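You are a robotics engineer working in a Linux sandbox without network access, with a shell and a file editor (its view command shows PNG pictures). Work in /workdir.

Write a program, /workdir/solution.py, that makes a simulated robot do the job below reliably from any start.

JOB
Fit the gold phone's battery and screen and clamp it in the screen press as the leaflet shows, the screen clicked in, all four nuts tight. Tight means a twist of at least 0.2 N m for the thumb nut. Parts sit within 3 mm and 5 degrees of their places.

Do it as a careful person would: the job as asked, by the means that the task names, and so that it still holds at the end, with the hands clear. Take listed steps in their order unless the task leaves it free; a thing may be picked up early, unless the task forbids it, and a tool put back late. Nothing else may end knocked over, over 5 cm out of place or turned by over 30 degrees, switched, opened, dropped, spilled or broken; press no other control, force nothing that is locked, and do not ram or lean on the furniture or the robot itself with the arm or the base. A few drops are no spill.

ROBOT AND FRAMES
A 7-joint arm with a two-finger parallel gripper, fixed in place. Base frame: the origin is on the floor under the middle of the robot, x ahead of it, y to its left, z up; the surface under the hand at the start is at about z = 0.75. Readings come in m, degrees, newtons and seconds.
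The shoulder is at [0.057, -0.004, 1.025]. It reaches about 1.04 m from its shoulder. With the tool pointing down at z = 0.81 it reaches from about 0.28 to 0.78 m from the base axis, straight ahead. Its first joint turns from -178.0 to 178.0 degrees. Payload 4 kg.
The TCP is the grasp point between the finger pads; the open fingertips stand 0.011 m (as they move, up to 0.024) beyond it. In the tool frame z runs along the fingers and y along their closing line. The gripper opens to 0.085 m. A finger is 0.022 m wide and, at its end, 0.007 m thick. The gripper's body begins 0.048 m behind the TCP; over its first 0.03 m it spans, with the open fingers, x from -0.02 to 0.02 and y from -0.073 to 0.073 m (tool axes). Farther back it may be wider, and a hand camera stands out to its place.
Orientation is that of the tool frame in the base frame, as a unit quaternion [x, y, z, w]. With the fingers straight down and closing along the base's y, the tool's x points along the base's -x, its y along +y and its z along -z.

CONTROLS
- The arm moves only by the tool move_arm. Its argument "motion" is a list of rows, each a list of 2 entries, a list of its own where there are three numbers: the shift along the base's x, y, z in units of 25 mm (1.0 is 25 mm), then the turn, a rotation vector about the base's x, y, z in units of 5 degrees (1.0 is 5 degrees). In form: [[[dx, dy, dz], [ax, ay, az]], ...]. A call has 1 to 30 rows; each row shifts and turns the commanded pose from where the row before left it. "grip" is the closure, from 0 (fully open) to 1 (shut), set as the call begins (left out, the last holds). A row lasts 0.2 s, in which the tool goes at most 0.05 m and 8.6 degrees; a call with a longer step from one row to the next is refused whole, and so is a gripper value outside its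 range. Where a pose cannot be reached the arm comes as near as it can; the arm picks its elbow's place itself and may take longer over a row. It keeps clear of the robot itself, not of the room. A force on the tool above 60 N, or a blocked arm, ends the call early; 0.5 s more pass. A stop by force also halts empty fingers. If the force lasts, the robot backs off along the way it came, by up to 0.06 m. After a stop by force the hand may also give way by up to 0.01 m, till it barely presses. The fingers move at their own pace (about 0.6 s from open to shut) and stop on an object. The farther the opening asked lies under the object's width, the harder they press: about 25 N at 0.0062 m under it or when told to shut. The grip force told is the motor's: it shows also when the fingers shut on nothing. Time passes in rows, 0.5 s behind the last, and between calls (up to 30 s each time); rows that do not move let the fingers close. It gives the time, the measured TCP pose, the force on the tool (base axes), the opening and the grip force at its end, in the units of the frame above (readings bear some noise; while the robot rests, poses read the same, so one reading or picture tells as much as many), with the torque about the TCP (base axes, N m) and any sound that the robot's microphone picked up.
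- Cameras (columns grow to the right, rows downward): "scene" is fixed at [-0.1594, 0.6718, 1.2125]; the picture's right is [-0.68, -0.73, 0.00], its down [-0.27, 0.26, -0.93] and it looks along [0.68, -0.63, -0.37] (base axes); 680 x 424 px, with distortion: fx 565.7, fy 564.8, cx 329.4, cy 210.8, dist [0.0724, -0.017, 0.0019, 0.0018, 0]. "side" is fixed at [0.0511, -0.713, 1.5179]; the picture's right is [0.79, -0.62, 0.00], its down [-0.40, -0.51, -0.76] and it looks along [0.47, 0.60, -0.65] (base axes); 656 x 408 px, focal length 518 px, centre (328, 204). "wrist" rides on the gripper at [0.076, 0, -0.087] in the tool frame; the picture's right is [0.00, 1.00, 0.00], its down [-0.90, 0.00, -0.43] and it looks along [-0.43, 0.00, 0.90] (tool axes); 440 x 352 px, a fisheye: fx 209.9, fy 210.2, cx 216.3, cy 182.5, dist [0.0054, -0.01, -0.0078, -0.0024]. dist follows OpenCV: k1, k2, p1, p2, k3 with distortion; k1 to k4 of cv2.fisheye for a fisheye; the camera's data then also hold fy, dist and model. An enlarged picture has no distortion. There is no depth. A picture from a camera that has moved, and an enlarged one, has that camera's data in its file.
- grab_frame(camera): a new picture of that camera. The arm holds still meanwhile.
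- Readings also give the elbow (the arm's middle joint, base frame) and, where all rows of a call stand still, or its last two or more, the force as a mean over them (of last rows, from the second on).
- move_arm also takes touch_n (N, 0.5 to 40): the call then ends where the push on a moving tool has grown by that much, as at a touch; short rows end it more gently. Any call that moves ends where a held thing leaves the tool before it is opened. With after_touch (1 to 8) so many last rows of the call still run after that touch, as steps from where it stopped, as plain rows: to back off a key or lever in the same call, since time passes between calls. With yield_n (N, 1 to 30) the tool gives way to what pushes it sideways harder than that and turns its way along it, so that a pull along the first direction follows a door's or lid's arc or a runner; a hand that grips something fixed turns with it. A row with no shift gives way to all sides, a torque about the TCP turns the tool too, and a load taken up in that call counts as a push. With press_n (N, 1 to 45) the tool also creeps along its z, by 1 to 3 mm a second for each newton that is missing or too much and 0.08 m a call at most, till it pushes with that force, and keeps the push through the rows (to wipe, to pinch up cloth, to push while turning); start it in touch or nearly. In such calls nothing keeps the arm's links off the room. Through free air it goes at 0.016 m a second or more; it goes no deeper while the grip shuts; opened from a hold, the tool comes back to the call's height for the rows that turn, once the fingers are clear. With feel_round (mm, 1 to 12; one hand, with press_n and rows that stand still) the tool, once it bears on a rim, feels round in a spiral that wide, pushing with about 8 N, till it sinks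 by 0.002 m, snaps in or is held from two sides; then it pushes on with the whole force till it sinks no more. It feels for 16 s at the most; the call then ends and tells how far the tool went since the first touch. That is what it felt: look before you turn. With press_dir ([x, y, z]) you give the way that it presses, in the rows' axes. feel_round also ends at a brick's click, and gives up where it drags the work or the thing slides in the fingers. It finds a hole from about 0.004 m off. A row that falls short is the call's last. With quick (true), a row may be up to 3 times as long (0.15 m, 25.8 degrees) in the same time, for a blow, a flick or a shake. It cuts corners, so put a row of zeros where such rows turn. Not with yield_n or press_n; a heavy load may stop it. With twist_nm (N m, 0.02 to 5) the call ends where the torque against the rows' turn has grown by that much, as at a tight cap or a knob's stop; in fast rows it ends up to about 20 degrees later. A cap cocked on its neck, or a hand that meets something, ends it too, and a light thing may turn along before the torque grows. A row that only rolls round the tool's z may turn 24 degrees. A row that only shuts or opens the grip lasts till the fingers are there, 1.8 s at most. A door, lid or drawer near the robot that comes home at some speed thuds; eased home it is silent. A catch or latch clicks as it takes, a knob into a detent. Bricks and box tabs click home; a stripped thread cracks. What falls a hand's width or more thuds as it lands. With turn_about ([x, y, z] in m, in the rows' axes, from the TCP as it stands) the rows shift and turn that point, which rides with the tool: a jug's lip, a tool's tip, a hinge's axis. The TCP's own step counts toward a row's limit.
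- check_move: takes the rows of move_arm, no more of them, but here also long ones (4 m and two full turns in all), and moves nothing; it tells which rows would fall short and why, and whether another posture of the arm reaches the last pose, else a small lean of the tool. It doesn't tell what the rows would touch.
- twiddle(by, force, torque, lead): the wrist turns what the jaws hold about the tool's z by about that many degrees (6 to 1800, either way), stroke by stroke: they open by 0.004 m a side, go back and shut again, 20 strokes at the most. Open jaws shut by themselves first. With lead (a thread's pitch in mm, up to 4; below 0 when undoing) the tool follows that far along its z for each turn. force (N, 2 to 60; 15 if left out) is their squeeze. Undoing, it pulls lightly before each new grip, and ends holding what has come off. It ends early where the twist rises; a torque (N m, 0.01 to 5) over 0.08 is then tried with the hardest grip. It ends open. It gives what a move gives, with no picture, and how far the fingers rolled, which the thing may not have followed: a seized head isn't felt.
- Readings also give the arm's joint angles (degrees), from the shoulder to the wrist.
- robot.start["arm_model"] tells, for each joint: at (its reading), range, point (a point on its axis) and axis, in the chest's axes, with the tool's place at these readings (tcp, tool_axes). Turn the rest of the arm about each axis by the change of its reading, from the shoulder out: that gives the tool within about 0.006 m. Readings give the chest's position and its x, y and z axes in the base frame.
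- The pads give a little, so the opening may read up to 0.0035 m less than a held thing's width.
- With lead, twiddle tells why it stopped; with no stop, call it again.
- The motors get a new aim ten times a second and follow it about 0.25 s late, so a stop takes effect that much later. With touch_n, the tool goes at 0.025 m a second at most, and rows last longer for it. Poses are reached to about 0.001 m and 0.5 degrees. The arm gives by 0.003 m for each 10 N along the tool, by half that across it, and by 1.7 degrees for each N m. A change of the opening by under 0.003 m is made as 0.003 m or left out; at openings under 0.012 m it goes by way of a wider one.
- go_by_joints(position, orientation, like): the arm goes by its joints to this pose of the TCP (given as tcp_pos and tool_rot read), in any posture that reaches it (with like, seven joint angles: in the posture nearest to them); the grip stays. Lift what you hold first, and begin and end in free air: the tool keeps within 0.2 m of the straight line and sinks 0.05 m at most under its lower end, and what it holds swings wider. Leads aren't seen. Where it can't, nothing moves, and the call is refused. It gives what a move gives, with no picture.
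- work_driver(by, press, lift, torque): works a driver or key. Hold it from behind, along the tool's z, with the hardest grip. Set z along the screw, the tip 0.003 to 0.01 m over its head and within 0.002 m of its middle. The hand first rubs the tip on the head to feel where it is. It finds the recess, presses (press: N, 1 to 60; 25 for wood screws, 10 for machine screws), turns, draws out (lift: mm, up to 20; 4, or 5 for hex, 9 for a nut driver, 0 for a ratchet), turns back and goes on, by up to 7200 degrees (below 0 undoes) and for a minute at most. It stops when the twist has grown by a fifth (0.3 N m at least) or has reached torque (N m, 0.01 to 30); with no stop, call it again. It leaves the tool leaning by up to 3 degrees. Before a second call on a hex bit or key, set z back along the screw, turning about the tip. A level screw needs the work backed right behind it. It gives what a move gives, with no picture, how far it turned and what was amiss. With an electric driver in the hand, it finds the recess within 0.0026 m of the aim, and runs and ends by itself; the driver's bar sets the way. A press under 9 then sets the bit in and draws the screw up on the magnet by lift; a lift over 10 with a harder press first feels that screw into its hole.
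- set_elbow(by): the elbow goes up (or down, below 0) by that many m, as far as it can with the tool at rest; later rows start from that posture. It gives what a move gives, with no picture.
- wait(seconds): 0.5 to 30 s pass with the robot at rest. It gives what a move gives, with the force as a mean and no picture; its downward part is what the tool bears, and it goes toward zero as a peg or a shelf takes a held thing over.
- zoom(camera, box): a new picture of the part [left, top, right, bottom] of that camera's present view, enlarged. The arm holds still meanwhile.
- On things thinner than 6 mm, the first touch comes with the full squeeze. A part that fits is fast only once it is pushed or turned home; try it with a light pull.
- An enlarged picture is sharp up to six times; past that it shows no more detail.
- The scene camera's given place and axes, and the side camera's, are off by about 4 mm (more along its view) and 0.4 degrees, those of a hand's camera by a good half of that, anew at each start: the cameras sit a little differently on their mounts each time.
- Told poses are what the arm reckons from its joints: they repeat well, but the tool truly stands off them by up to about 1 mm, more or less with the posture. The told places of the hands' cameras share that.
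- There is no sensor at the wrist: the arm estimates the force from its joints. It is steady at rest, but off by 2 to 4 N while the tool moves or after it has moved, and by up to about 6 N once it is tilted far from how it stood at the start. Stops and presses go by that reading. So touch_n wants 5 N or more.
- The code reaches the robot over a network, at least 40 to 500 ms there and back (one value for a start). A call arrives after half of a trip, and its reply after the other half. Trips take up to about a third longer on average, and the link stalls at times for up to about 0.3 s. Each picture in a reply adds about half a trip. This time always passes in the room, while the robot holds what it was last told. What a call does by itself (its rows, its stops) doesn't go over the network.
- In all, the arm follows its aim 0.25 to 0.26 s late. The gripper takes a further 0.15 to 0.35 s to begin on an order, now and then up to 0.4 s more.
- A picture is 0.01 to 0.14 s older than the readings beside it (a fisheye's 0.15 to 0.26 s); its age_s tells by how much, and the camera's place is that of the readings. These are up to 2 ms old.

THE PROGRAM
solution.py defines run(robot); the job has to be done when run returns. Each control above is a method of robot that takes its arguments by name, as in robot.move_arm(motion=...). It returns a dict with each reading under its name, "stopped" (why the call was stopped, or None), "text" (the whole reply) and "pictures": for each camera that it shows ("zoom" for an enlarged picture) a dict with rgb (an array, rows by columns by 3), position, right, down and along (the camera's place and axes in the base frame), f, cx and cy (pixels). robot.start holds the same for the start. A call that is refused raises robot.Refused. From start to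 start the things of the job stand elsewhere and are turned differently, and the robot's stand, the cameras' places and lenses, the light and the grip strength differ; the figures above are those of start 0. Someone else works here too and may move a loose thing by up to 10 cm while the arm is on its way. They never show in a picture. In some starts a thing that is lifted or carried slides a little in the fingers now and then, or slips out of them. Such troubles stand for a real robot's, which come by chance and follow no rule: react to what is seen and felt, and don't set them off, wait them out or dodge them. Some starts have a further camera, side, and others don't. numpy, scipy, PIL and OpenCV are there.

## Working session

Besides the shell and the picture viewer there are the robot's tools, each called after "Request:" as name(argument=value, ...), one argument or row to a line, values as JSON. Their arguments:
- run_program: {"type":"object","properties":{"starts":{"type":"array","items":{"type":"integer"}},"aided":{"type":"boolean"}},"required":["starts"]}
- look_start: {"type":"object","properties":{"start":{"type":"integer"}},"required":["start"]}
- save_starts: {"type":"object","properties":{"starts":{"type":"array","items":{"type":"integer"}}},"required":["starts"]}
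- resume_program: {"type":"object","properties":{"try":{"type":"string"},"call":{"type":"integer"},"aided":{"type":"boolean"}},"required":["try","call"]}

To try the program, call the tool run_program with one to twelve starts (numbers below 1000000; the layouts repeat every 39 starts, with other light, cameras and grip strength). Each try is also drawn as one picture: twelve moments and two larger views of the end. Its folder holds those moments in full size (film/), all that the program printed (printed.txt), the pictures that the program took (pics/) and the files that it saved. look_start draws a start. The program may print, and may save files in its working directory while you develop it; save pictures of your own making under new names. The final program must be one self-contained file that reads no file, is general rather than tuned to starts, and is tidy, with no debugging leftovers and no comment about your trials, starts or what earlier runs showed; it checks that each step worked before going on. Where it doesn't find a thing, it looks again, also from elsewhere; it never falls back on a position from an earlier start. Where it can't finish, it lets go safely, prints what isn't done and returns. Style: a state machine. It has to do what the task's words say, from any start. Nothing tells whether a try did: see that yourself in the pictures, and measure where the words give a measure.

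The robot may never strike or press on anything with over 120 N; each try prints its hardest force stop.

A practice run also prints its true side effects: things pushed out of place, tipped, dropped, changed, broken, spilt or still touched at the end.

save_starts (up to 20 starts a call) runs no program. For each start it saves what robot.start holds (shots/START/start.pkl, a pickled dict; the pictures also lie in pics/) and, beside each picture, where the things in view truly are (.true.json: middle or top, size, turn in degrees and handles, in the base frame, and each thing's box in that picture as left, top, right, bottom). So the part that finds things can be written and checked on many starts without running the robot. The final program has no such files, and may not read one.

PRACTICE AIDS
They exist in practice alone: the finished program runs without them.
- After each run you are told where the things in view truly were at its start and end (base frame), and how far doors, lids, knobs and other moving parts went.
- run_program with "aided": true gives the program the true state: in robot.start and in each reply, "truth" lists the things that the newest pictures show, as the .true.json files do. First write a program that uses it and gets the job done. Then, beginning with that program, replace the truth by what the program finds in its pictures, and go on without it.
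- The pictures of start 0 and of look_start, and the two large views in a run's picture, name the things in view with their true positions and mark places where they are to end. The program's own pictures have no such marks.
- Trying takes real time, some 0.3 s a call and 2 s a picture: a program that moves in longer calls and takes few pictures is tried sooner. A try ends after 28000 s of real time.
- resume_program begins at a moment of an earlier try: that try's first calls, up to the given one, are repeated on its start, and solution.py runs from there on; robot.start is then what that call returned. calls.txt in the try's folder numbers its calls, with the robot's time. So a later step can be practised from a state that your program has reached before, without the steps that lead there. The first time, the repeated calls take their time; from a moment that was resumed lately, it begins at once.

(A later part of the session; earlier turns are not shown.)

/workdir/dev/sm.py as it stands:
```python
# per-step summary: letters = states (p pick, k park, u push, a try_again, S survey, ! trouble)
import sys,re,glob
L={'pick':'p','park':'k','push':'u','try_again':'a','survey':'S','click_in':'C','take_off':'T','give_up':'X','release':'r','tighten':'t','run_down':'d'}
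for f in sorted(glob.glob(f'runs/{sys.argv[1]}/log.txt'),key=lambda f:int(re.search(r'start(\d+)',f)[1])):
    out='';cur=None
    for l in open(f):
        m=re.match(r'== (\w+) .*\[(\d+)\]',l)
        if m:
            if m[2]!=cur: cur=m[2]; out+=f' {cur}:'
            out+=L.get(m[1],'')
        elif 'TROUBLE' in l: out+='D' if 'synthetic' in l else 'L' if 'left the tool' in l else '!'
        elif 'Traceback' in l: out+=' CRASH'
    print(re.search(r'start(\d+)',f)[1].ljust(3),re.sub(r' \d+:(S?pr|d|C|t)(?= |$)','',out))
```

Request:
run_program(
  starts=[39,40,41,44,46,47,48,53,57,58],
  aided=true,
)

```text
start 39: the program ran to its end; ended at 2332 s after 1184 calls; force stops 0; side effects: none; picture: runs/023_start39/film.png
truly, at the start (base frame, m): corner stop middle [0.489, 0.321, 0.765], turned 130.0 degrees; corner stop middle [0.417, -0.015, 0.762], turned 16.0 degrees; corner stop middle [0.683, 0.056, 0.762], turned -142.0 degrees; corner stop middle [0.475, 0.016, 0.762], turned -90.0 degrees; silicone pad middle [0.506, 0.185, 0.763], turned -90.0 degrees; phone body middle [0.594, 0.185, 0.765], turned -90.0 degrees; slim battery middle [0.676, 0.185, 0.763], turned -90.0 degrees; rubber cushion middle [0.522, -0.23, 0.764], turned -90.0 degrees; pressure plate middle [0.61, -0.23, 0.765], turned -90.0 degrees; clamp bar middle [0.406, -0.353, 0.759], turned -134.0 degrees; clamp bar middle [0.712, -0.385, 0.758], turned -129.0 degrees; phone screen middle [0.436, -0.23, 0.762], turned -90.0 degrees; thumb nut middle [0.579, 0.341, 0.758], turned -51.0 degrees; thumb nut middle [0.476, -0.074, 0.758], turned 59.0 degrees; thumb nut middle [0.379, 0.318, 0.758], turned 15.0 degrees; thumb nut middle [0.65, 0.256, 0.761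], turned 176.0 degrees
truly, at the end (base frame, m): corner stop middle [0.555, -0.084, 0.776], turned 1.0 degrees; corner stop middle [0.555, 0.035, 0.776], turned -90.0 degrees; corner stop middle [0.611, 0.035, 0.776], turned 180.0 degrees; corner stop middle [0.611, -0.084, 0.776], turned 90.0 degrees; silicone pad middle [0.582, -0.025, 0.766], turned -90.0 degrees; phone body middle [0.582, -0.024, 0.773], turned -90.0 degrees; slim battery middle [0.575, -0.032, 0.773], turned -90.0 degrees; rubber cushion middle [0.52, -0.216, 0.764], turned -81.0 degrees; pressure plate middle [0.61, -0.23, 0.765], turned -90.0 degrees; clamp bar middle [0.406, -0.353, 0.759], turned -134.0 degrees; clamp bar middle [0.712, -0.385, 0.758], turned -129.0 degrees; phone screen middle [0.582, -0.024, 0.776], turned -90.0 degrees; thumb nut middle [0.579, 0.341, 0.758], turned -51.0 degrees; thumb nut middle [0.476, -0.074, 0.758], turned 59.0 degrees; thumb nut middle [0.379, 0.318, 0.758], turned 15.0 degrees; thumb nut middle [0.65, 0.256, 0.761], turned 176.0 degrees
Not done: fit cushion, fit pressure plate, fit clamp bar, fit clamp ba

start 40: the program ran to its end; ended at 1231 s after 813 calls; force stops 0; side effects: none; picture: runs/023_start40/film.png
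truly, at the start (base frame, m): corner stop middle [0.49, 0.227, 0.765], turned 0.0 degrees; corner stop middle [0.444, 0.02, 0.762], turned -25.0 degrees; corner stop middle [0.621, -0.055, 0.762], turned 43.0 degrees; corner stop middle [0.344, 0.092, 0.765], turned -101.0 degrees; silicone pad middle [0.456, 0.135, 0.763], turned -90.0 degrees; phone body middle [0.544, 0.135, 0.765], turned -90.0 degrees; slim battery middle [0.626, 0.135, 0.763], turned -90.0 degrees; rubber cushion middle [0.472, -0.28, 0.764], turned -90.0 degrees; pressure plate middle [0.56, -0.28, 0.765], turned -90.0 degrees; clamp bar middle [0.408, -0.078, 0.756], turned 161.0 degrees; clamp bar middle [0.623, -0.401, 0.759], turned -111.0 degrees; phone screen middle [0.386, -0.28, 0.762], turned -90.0 degrees; thumb nut middle [0.575, 0.237, 0.761], turned 114.0 degrees; thumb nut middle [0.347, 0.022, 0.758], turned 164.0 degrees; thumb nut middle [0.615, 0.018, 0.758], turned -150.0 degrees; thumb nut middle [0.539, 0.039, 0.758], turned -171.0 degrees
truly, at the end (base frame, m): corner stop middle [0.506, -0.135, 0.776], turned -1.0 degrees; corner stop middle [0.561, -0.135, 0.776], turned 90.0 degrees; corner stop middle [0.561, -0.015, 0.776], turned -180.0 degrees; corner stop middle [0.505, -0.016, 0.776], turned -91.0 degrees; silicone pad middle [0.533, -0.075, 0.766], turned -90.0 degrees; phone body middle [0.533, -0.075, 0.773], turned -90.0 degrees; slim battery middle [0.526, -0.083, 0.772], turned -90.0 degrees; rubber cushion middle [0.533, -0.076, 0.78], turned -90.0 degrees; pressure plate middle [0.534, -0.075, 0.788], turned 90.0 degrees; clamp bar middle [0.533, -0.047, 0.798], turned -90.0 degrees; clamp bar middle [0.534, -0.103, 0.798], turned -90.0 degrees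; phone screen middle [0.533, -0.075, 0.776], turned -90.0 degrees; thumb nut middle [0.575, 0.237, 0.761], turned 114.0 degrees; thumb nut middle [0.347, 0.022, 0.758], turned 164.0 degrees; thumb nut middle [0.581, -0.047, 0.818], turned -35.0 degrees; thumb nut middle [0.581, -0.103, 0.818], turned 25.0 degrees
far enough

start 41: the program ran to its end; ended at 2025 s after 1028 calls; force stops 0; side effects: none; picture: runs/023_start41/film.png
truly, at the start (base frame, m): corner stop middle [0.467, -0.119, 0.762], turned 97.0 degrees; corner stop middle [0.548, -0.096, 0.762], turned 33.0 degrees; corner stop middle [0.433, 0.116, 0.762], turned -1.0 degrees; corner stop middle [0.5, -0.247, 0.762], turned -114.0 degrees; silicone pad middle [0.556, 0.035, 0.763], turned -90.0 degrees; phone body middle [0.644, 0.035, 0.765], turned -90.0 degrees; slim battery middle [0.726, 0.035, 0.763], turned -90.0 degrees; rubber cushion middle [0.556, -0.371, 0.764], turned -87.0 degrees; pressure plate middle [0.644, -0.366, 0.765], turned -87.0 degrees; clamp bar middle [0.702, -0.501, 0.759], turned -49.0 degrees; clamp bar middle [0.708, -0.338, 0.759], turned 12.0 degrees; phone screen middle [0.47, -0.375, 0.762], turned -87.0 degrees; thumb nut middle [0.421, 0.04, 0.758], turned 151.0 degrees; thumb nut middle [0.428, 0.171, 0.758], turned -39.0 degrees; thumb nut middle [0.8, 0.111, 0.758], turned -74.0 degrees; thumb nut middle [0.554, 0.182, 0.76], turned 118.0 degrees
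truly, at the end (base frame, m): corner stop middle [0.605, -0.115, 0.776], turned -90.0 degrees; corner stop middle [0.661, -0.115, 0.776], turned -180.0 degrees; corner stop middle [0.606, -0.235, 0.777], turned -2.0 degrees; corner stop middle [0.661, -0.235, 0.777], turned 91.0 degrees; silicone pad middle [0.633, -0.175, 0.766], turned 90.0 degrees; phone body middle [0.633, -0.175, 0.773], turned -90.0 degrees; slim battery middle [0.626, -0.183, 0.772], turned -90.0 degrees; rubber cushion middle [0.633, -0.175, 0.78], turned -90.0 degrees; pressure plate middle [0.633, -0.176, 0.788], turned -90.0 degrees; clamp bar middle [0.633, -0.203, 0.798], turned -90.0 degrees; clamp bar middle [0.632, -0.147, 0.798], turned 90.0 degrees; phone screen middle [0.633, -0.175, 0.776], turned -90.0 degrees; thumb nut middle [0.681, -0.203, 0.817], turned -34.0 degrees; thumb nut middle [0.428, 0.171, 0.758], turned -39.0 degrees; thumb nut middle [0.681, -0.147, 0.818], turned 137.0 degrees; thumb nut middle [0.554, 0.182, 0.76], turned 118.0 degrees
far enough

start 44: the program ran to its end; ended at 1811 s after 825 calls; force stops 0; side effects: gp stop3 on the floor; picture: runs/023_start44/film.png
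truly, at the start (base frame, m): corner stop middle [0.425, 0.013, 0.762], turned -141.0 degrees; corner stop middle [0.502, -0.072, 0.762], turned 130.0 degrees; corner stop middle [0.724, 0.076, 0.762], turned 111.0 degrees; corner stop middle [0.445, -0.059, 0.762], turned 70.0 degrees; silicone pad middle [0.556, 0.185, 0.763], turned -90.0 degrees; phone body middle [0.644, 0.185, 0.765], turned -90.0 degrees; slim battery middle [0.726, 0.185, 0.763], turned -90.0 degrees; rubber cushion middle [0.572, -0.23, 0.764], turned -90.0 degrees; pressure plate middle [0.66, -0.23, 0.765], turned -90.0 degrees; clamp bar middle [0.468, -0.387, 0.758], turned 143.0 degrees; clamp bar middle [0.74, -0.404, 0.756], turned 117.0 degrees; phone screen middle [0.486, -0.23, 0.762], turned -90.0 degrees; thumb nut middle [0.523, 0.034, 0.758], turned -147.0 degrees; thumb nut middle [0.444, 0.356, 0.758], turned -168.0 degrees; thumb nut middle [0.643, 0.338, 0.758], turned 52.0 degrees; thumb nut middle [0.822, 0.321, 0.758], turned 0.0 degrees
truly, at the end (base frame, m): corner stop middle [0.606, 0.035, 0.776], turned -90.0 degrees; corner stop middle [0.661, -0.084, 0.776], turned 90.0 degrees; corner stop middle [0.66, 0.035, 0.776], turned 180.0 degrees; corner stop middle [0.678, 0.007, 0.014], turned 23.0 degrees; silicone pad middle [0.556, 0.185, 0.763], turned -90.0 degrees; phone body middle [0.644, 0.185, 0.765], turned -90.0 degrees; slim battery middle [0.726, 0.185, 0.763], turned -90.0 degrees; rubber cushion middle [0.572, -0.23, 0.764], turned -90.0 degrees; pressure plate middle [0.66, -0.23, 0.765], turned -90.0 degrees; clamp bar middle [0.468, -0.387, 0.758], turned 143.0 degrees; clamp bar middle [0.74, -0.404, 0.756], turned 117.0 degrees; phone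 screen middle [0.486, -0.23, 0.762], turned -90.0 degrees; thumb nut middle [0.523, 0.034, 0.758], turned -147.0 degrees; thumb nut middle [0.444, 0.356, 0.758], turned -168.0 degrees; thumb nut middle [0.643, 0.338, 0.758], turned 52.0 degrees; thumb nut middle [0.822, 0.321, 0.758], turned 0.0 degrees
Not done: fit corner stop, fit silicone pad, fit phone body, fit batte

start 46: the program ran to its end; ended at 1601 s after 952 calls; force stops 0; side effects: none; picture: runs/023_start46/film.png
truly, at the start (base frame, m): corner stop middle [0.678, 0.191, 0.763], turned 78.0 degrees; corner stop middle [0.623, 0.167, 0.765], turned -8.0 degrees; corner stop middle [0.556, -0.168, 0.762], turned 60.0 degrees; corner stop middle [0.5, -0.126, 0.762], turned 121.0 degrees; silicone pad middle [0.606, 0.035, 0.763], turned -90.0 degrees; phone body middle [0.694, 0.035, 0.765], turned -90.0 degrees; slim battery middle [0.776, 0.035, 0.763], turned -90.0 degrees; rubber cushion middle [0.612, -0.362, 0.764], turned -92.0 degrees; pressure plate middle [0.7, -0.365, 0.765], turned -92.0 degrees; clamp bar middle [0.524, -0.493, 0.759], turned -176.0 degrees; clamp bar middle [0.757, -0.53, 0.758], turned 12.0 degrees; phone screen middle [0.526, -0.359, 0.762], turned -92.0 degrees; thumb nut middle [0.476, 0.138, 0.758], turned 43.0 degrees; thumb nut middle [0.701, -0.06, 0.758], turned 64.0 degrees; thumb nut middle [0.535, 0.205, 0.758], turned 77.0 degrees; thumb nut middle [0.777, -0.115, 0.758], turned 91.0 degrees
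truly, at the end (base frame, m): corner stop middle [0.656, -0.234, 0.776], turned 0.0 degrees; corner stop middle [0.655, -0.115, 0.776], turned -90.0 degrees; corner stop middle [0.711, -0.115, 0.776], turned -180.0 degrees; corner stop middle [0.711, -0.234, 0.776], turned 90.0 degrees; silicone pad middle [0.683, -0.175, 0.766], turned -90.0 degrees; phone body middle [0.683, -0.175, 0.773], turned -90.0 degrees; slim battery middle [0.676, -0.183, 0.772], turned -90.0 degrees; rubber cushion middle [0.683, -0.174, 0.78], turned -90.0 degrees; pressure plate middle [0.684, -0.175, 0.788], turned 90.0 degrees; clamp bar middle [0.684, -0.147, 0.798], turned -90.0 degrees; clamp bar middle [0.683, -0.203, 0.798], turned -90.0 degrees; phone screen middle [0.683, -0.175, 0.776], turned -91.0 degrees; thumb nut middle [0.731, -0.203, 0.817], turned -31.0 degrees; thumb nut middle [0.808, -0.167, 0.762], turned 176.0 degrees; thumb nut middle [0.535, 0.205, 0.758], turned 77.0 degrees; thumb nut middle [0.731, -0.147, 0.817], turned 77.0 degrees
far enough

start 47: the program ran to its end; ended at 1715 s after 940 calls; force stops 0; side effects: none; picture: runs/023_start47/film.png
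truly, at the start (base frame, m): corner stop middle [0.617, 0.308, 0.762], turned 55.0 degrees; corner stop middle [0.451, 0.014, 0.762], turned 49.0 degrees; corner stop middle [0.369, 0.103, 0.762], turned 97.0 degrees; corner stop middle [0.436, 0.207, 0.765], turned 58.0 degrees; silicone pad middle [0.506, 0.135, 0.763], turned -90.0 degrees; phone body middle [0.594, 0.135, 0.765], turned -90.0 degrees; slim battery middle [0.676, 0.135, 0.763], turned -90.0 degrees; rubber cushion middle [0.502, -0.265, 0.764], turned -90.0 degrees; pressure plate middle [0.59, -0.265, 0.765], turned -90.0 degrees; clamp bar middle [0.442, -0.418, 0.759], turned 19.0 degrees; clamp bar middle [0.631, -0.421, 0.758], turned -54.0 degrees; phone screen middle [0.416, -0.264, 0.762], turned -90.0 degrees; thumb nut middle [0.391, 0.261, 0.759], turned 61.0 degrees; thumb nut middle [0.387, 0.019, 0.758], turned 119.0 degrees; thumb nut middle [0.554, 0.039, 0.758], turned 112.0 degrees; thumb nut middle [0.708, 0.212, 0.761], turned -174.0 degrees
truly, at the end (base frame, m): corner stop middle [0.555, -0.135, 0.776], turned 0.0 degrees; corner stop middle [0.61, -0.015, 0.777], turned 179.0 degrees; corner stop middle [0.611, -0.135, 0.776], turned 90.0 degrees; corner stop middle [0.555, -0.015, 0.777], turned -90.0 degrees; silicone pad middle [0.583, -0.076, 0.766], turned -90.0 degrees; phone body middle [0.583, -0.075, 0.773], turned -90.0 degrees; slim battery middle [0.576, -0.083, 0.772], turned -90.0 degrees; rubber cushion middle [0.583, -0.075, 0.781], turned -90.0 degrees; pressure plate middle [0.583, -0.074, 0.788], turned 90.0 degrees; clamp bar middle [0.583, -0.103, 0.799], turned 90.0 degrees; clamp bar middle [0.583, -0.047, 0.799], turned -90.0 degrees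; phone screen middle [0.583, -0.075, 0.777], turned -92.0 degrees; thumb nut middle [0.391, 0.261, 0.759], turned 61.0 degrees; thumb nut middle [0.631, -0.103, 0.818], turned 176.0 degrees; thumb nut middle [0.631, -0.047, 0.818], turned -51.0 degrees; thumb nut middle [0.708, 0.212, 0.761], turned -174.0 degrees
far enough

start 48: the program ran to its end; ended at 943 s after 505 calls; force stops 0; side effects: none; picture: runs/023_start48/film.png
truly, at the start (base frame, m): corner stop middle [0.477, 0.055, 0.765], turned 22.0 degrees; corner stop middle [0.514, -0.055, 0.762], turned 57.0 degrees; corner stop middle [0.522, -0.166, 0.762], turned -16.0 degrees; corner stop middle [0.454, -0.094, 0.762], turned 130.0 degrees; silicone pad middle [0.556, 0.135, 0.763], turned -90.0 degrees; phone body middle [0.644, 0.135, 0.765], turned -90.0 degrees; slim battery middle [0.726, 0.135, 0.763], turned -90.0 degrees; rubber cushion middle [0.572, -0.28, 0.764], turned -90.0 degrees; pressure plate middle [0.66, -0.28, 0.765], turned -90.0 degrees; clamp bar middle [0.464, -0.415, 0.759], turned -87.0 degrees; clamp bar middle [0.739, -0.376, 0.759], turned 161.0 degrees; phone screen middle [0.486, -0.28, 0.762], turned -90.0 degrees; thumb nut middle [0.735, -0.094, 0.758], turned -105.0 degrees; thumb nut middle [0.649, 0.263, 0.761], turned 179.0 degrees; thumb nut middle [0.797, 0.173, 0.758], turned 14.0 degrees; thumb nut middle [0.449, 0.174, 0.761], turned -19.0 degrees
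truly, at the end (base frame, m): corner stop middle [0.679, -0.024, 0.778], turned -81.0 degrees; corner stop middle [0.513, -0.03, 0.762], turned 90.0 degrees; corner stop middle [0.522, -0.166, 0.762], turned -16.0 degrees; corner stop middle [0.454, -0.094, 0.762], turned 130.0 degrees; silicone pad middle [0.556, 0.135, 0.763], turned -90.0 degrees; phone body middle [0.644, 0.135, 0.765], turned -90.0 degrees; slim battery middle [0.726, 0.135, 0.763], turned -90.0 degrees; rubber cushion middle [0.572, -0.28, 0.764], turned -90.0 degrees; pressure plate middle [0.66, -0.28, 0.765], turned -90.0 degrees; clamp bar middle [0.464, -0.415, 0.759], turned -87.0 degrees; clamp bar middle [0.739, -0.376, 0.759], turned 161.0 degrees; phone screen middle [0.486, -0.28, 0.762], turned -90.0 degrees; thumb nut middle [0.735, -0.094, 0.758], turned -105.0 degrees; thumb nut middle [0.649, 0.263, 0.761], turned 179.0 degrees; thumb nut middle [0.797, 0.173, 0.758], turned 14.0 degrees; thumb nut middle [0.449, 0.174, 0.761], turned -19.0 degrees
Not done: fit corner stop, fit corner stop, fit corner stop, fit corne

start 53: the program ran to its end; ended at 2286 s after 1442 calls; force stops 0; side effects: none; picture: runs/023_start53/film.png
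truly, at the start (base frame, m): corner stop middle [0.666, 0.131, 0.765], turned 74.0 degrees; corner stop middle [0.676, -0.054, 0.764], turned -43.0 degrees; corner stop middle [0.498, -0.154, 0.762], turned -86.0 degrees; corner stop middle [0.424, -0.105, 0.762], turned 154.0 degrees; silicone pad middle [0.506, 0.035, 0.763], turned -90.0 degrees; phone body middle [0.594, 0.035, 0.765], turned -90.0 degrees; slim battery middle [0.676, 0.035, 0.763], turned -90.0 degrees; rubber cushion middle [0.522, -0.38, 0.764], turned -90.0 degrees; pressure plate middle [0.61, -0.38, 0.765], turned -90.0 degrees; clamp bar middle [0.422, -0.221, 0.756], turned -141.0 degrees; clamp bar middle [0.516, -0.554, 0.756], turned -74.0 degrees; phone screen middle [0.436, -0.38, 0.762], turned -90.0 degrees; thumb nut middle [0.46, 0.18, 0.76], turned 1.0 degrees; thumb nut middle [0.411, 0.206, 0.758], turned -79.0 degrees; thumb nut middle [0.574, 0.192, 0.758], turned -95.0 degrees; thumb nut middle [0.386, 0.159, 0.758], turned 99.0 degrees
truly, at the end (base frame, m): corner stop middle [0.555, -0.235, 0.776], turned 0.0 degrees; corner stop middle [0.61, -0.115, 0.776], turned 179.0 degrees; corner stop middle [0.61, -0.234, 0.776], turned 90.0 degrees; corner stop middle [0.555, -0.115, 0.776], turned -92.0 degrees; silicone pad middle [0.583, -0.175, 0.766], turned -90.0 degrees; phone body middle [0.583, -0.175, 0.773], turned -90.0 degrees; slim battery middle [0.576, -0.183, 0.772], turned -90.0 degrees; rubber cushion middle [0.582, -0.176, 0.78], turned -90.0 degrees; pressure plate middle [0.583, -0.176, 0.788], turned -90.0 degrees; clamp bar middle [0.573, -0.117, 0.799], turned -51.0 degrees; clamp bar middle [0.583, -0.203, 0.798], turned 90.0 degrees; phone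 screen middle [0.583, -0.175, 0.776], turned -90.0 degrees; thumb nut middle [0.626, -0.173, 0.772], turned -27.0 degrees; thumb nut middle [0.411, 0.206, 0.758], turned -79.0 degrees; thumb nut middle [0.631, -0.203, 0.817], turned -145.0 degrees; thumb nut middle [0.631, -0.147, 0.817], turned -153.0 degrees
far enough

start 57: the program ran to its end; ended at 2136 s after 1162 calls; force stops 0; side effects: none; picture: runs/023_start57/film.png
truly, at the start (base frame, m): corner stop middle [0.522, 0.269, 0.765], turned 18.0 degrees; corner stop middle [0.487, -0.01, 0.762], turned 66.0 degrees; corner stop middle [0.383, 0.303, 0.762], turned -53.0 degrees; corner stop middle [0.656, 0.2, 0.765], turned 77.0 degrees; silicone pad middle [0.506, 0.135, 0.763], turned -90.0 degrees; phone body middle [0.594, 0.135, 0.765], turned -90.0 degrees; slim battery middle [0.676, 0.135, 0.763], turned -90.0 degrees; rubber cushion middle [0.512, -0.261, 0.764], turned -94.0 degrees; pressure plate middle [0.599, -0.268, 0.765], turned -94.0 degrees; clamp bar middle [0.576, -0.428, 0.758], turned -132.0 degrees; clamp bar middle [0.684, -0.307, 0.759], turned 175.0 degrees; phone screen middle [0.426, -0.255, 0.762], turned -94.0 degrees; thumb nut middle [0.459, -0.101, 0.758], turned -74.0 degrees; thumb nut middle [0.601, 0.267, 0.761], turned 7.0 degrees; thumb nut middle [0.424, -0.018, 0.758], turned 56.0 degrees; thumb nut middle [0.595, 0.037, 0.758], turned 8.0 degrees
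truly, at the end (base frame, m): corner stop middle [0.556, -0.015, 0.776], turned -90.0 degrees; corner stop middle [0.611, -0.015, 0.776], turned -179.0 degrees; corner stop middle [0.555, -0.135, 0.776], turned -1.0 degrees; corner stop middle [0.611, -0.134, 0.776], turned 89.0 degrees; silicone pad middle [0.583, -0.075, 0.766], turned -90.0 degrees; phone body middle [0.584, -0.074, 0.773], turned -90.0 degrees; slim battery middle [0.577, -0.083, 0.773], turned -90.0 degrees; rubber cushion middle [0.493, -0.259, 0.764], turned -98.0 degrees; pressure plate middle [0.599, -0.268, 0.765], turned -94.0 degrees; clamp bar middle [0.576, -0.428, 0.758], turned -131.0 degrees; clamp bar middle [0.684, -0.307, 0.759], turned 175.0 degrees; phone screen middle [0.584, -0.074, 0.776], turned -91.0 degrees; thumb nut middle [0.459, -0.101, 0.758], turned -74.0 degrees; thumb nut middle [0.601, 0.267, 0.761], turned 7.0 degrees; thumb nut middle [0.424, -0.018, 0.758], turned 56.0 degrees; thumb nut middle [0.595, 0.037, 0.758], turned 8.0 degrees
Not done: fit cushion, fit pressure plate, fit clamp bar, fit clamp ba

start 58: the program ran to its end; ended at 1855 s after 1185 calls; force stops 0; side effects: none; picture: runs/023_start58/film.png
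truly, at the start (base frame, m): corner stop middle [0.449, 0.305, 0.762], turned -15.0 degrees; corner stop middle [0.549, 0.239, 0.765], turned 64.0 degrees; corner stop middle [0.458, -0.018, 0.762], turned -49.0 degrees; corner stop middle [0.49, 0.13, 0.765], turned 73.0 degrees; silicone pad middle [0.556, 0.135, 0.763], turned -90.0 degrees; phone body middle [0.644, 0.135, 0.765], turned -90.0 degrees; slim battery middle [0.726, 0.135, 0.763], turned -90.0 degrees; rubber cushion middle [0.569, -0.269, 0.764], turned -89.0 degrees; pressure plate middle [0.657, -0.267, 0.765], turned -89.0 degrees; clamp bar middle [0.687, -0.443, 0.756], turned -90.0 degrees; clamp bar middle [0.512, -0.403, 0.759], turned 119.0 degrees; phone screen middle [0.483, -0.271, 0.762], turned -89.0 degrees; thumb nut middle [0.614, 0.246, 0.761], turned -120.0 degrees; thumb nut middle [0.526, -0.026, 0.758], turned 28.0 degrees; thumb nut middle [0.843, 0.196, 0.758], turned -97.0 degrees; thumb nut middle [0.421, 0.229, 0.758], turned -148.0 degrees
truly, at the end (base frame, m): corner stop middle [0.605, -0.134, 0.776], turned 0.0 degrees; corner stop middle [0.605, -0.015, 0.776], turned -90.0 degrees; corner stop middle [0.661, -0.015, 0.776], turned -179.0 degrees; corner stop middle [0.661, -0.134, 0.776], turned 90.0 degrees; silicone pad middle [0.633, -0.074, 0.766], turned -90.0 degrees; phone body middle [0.633, -0.075, 0.773], turned -90.0 degrees; slim battery middle [0.625, -0.083, 0.772], turned -90.0 degrees; rubber cushion middle [0.633, -0.075, 0.78], turned -90.0 degrees; pressure plate middle [0.633, -0.075, 0.788], turned 90.0 degrees; clamp bar middle [0.632, -0.103, 0.798], turned 90.0 degrees; clamp bar middle [0.632, -0.047, 0.798], turned 90.0 degrees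; phone screen middle [0.633, -0.075, 0.776], turned -90.0 degrees; thumb nut middle [0.614, 0.246, 0.761], turned -120.0 degrees; thumb nut middle [0.681, -0.047, 0.818], turned 108.0 degrees; thumb nut middle [0.681, -0.103, 0.817], turned -44.0 degrees; thumb nut middle [0.421, 0.229, 0.758], turned -148.0 degrees
far enough
```

```bash
cd /workdir && wc -l src/*.py && ls runs | tail -15
```

```text
  178 src/p1_core.py
  340 src/p2_shapes.py
  273 src/p3_vision.py
  226 src/p4_arm.py
  481 src/p5_plan.py
  487 src/p6_job.py
 1985 total
022_start17
022_start19
022_start3
022_start4
022_start6
023_start39
023_start40
023_start41
023_start44
023_start46
023_start47
023_start48
023_start53
023_start57
023_start58
```

```bash
cd /workdir && export OMP_NUM_THREADS=1 && python dev/sm.py '023*' | cut -c1-260 | head -80
```

```text
39   0:S!Spr 3:pDpkpkpkpkpr 4:pDpkpar 5:pDpkpr 6:pDpr 7: 8:pDpkpr 10:p!Sp!Sp!Sp!Suup!Sp!Sp!Sp!SuX
40   3:pDpr 4:pD 5:pD 6:pD 7: 6:p!S 7: 8:pD 10:pDpr 11:pDpr 12:pDpr 13:pDpr 14:pD 16:pD
41   0:Spkpr 3:pDpkpkpr 4:pDpkpr 5:pDpkpar 6:pD 7: 8:pD 10:pD 11:pDpkpr 12:pD 13:pkpD 14:pkpD 16:pDpkpkpr
44   3:pD!S!S!S!S!S!S!S!S!S!S!S!S!S!S!S!S!S!X
46   3:pDpr 4:pD 5:pD 6:pDp! 7: 6:p!Sp!pr 7: 8:pD 10:pD 11:pDpr 12:pDpr 13:pkpD 14:pkpDpr 16:pD!Spr
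47   3:pDpkpkpr 4:pD 5:pDpkpr 6:pD 7: 8:pD 10:pDpkpr 11:pDprprpr 12:pD 13:pDpkpr 14:pD 16:pD
48   0:S!SpkpL!SpkpkpkpkuuuupkpkupkpkpkX
53   1:!Spr 3:pDpkpr 4:pD 5:pD 6:pkpD 7: 8:pD 10:pDpkpr 11:pDpkprpr 12:pD 13:pDpr 14:!SpDuupkL!Spr 16:pkL!SpkpD!S!S!Su!Su!Spkpkpr
57   1:p!Spr 3:pD!Spkpkpkpkpr 4:pD 5:pDpkpar 6:pDp!Spr 7: 8:pD 10:p!Sp!Sp!Sp!Suup!Sp!Sp!Sp!SuX
58   3:pD!Spkpkpkpr 4:pDpkpr 5:pDpr 6:pDpkpkpr 7: 8:pD 10:pDpkpr 11:pDpkprpr 12:pD 13:pDpkpr 14:pD 16:pkpDpkpr
```

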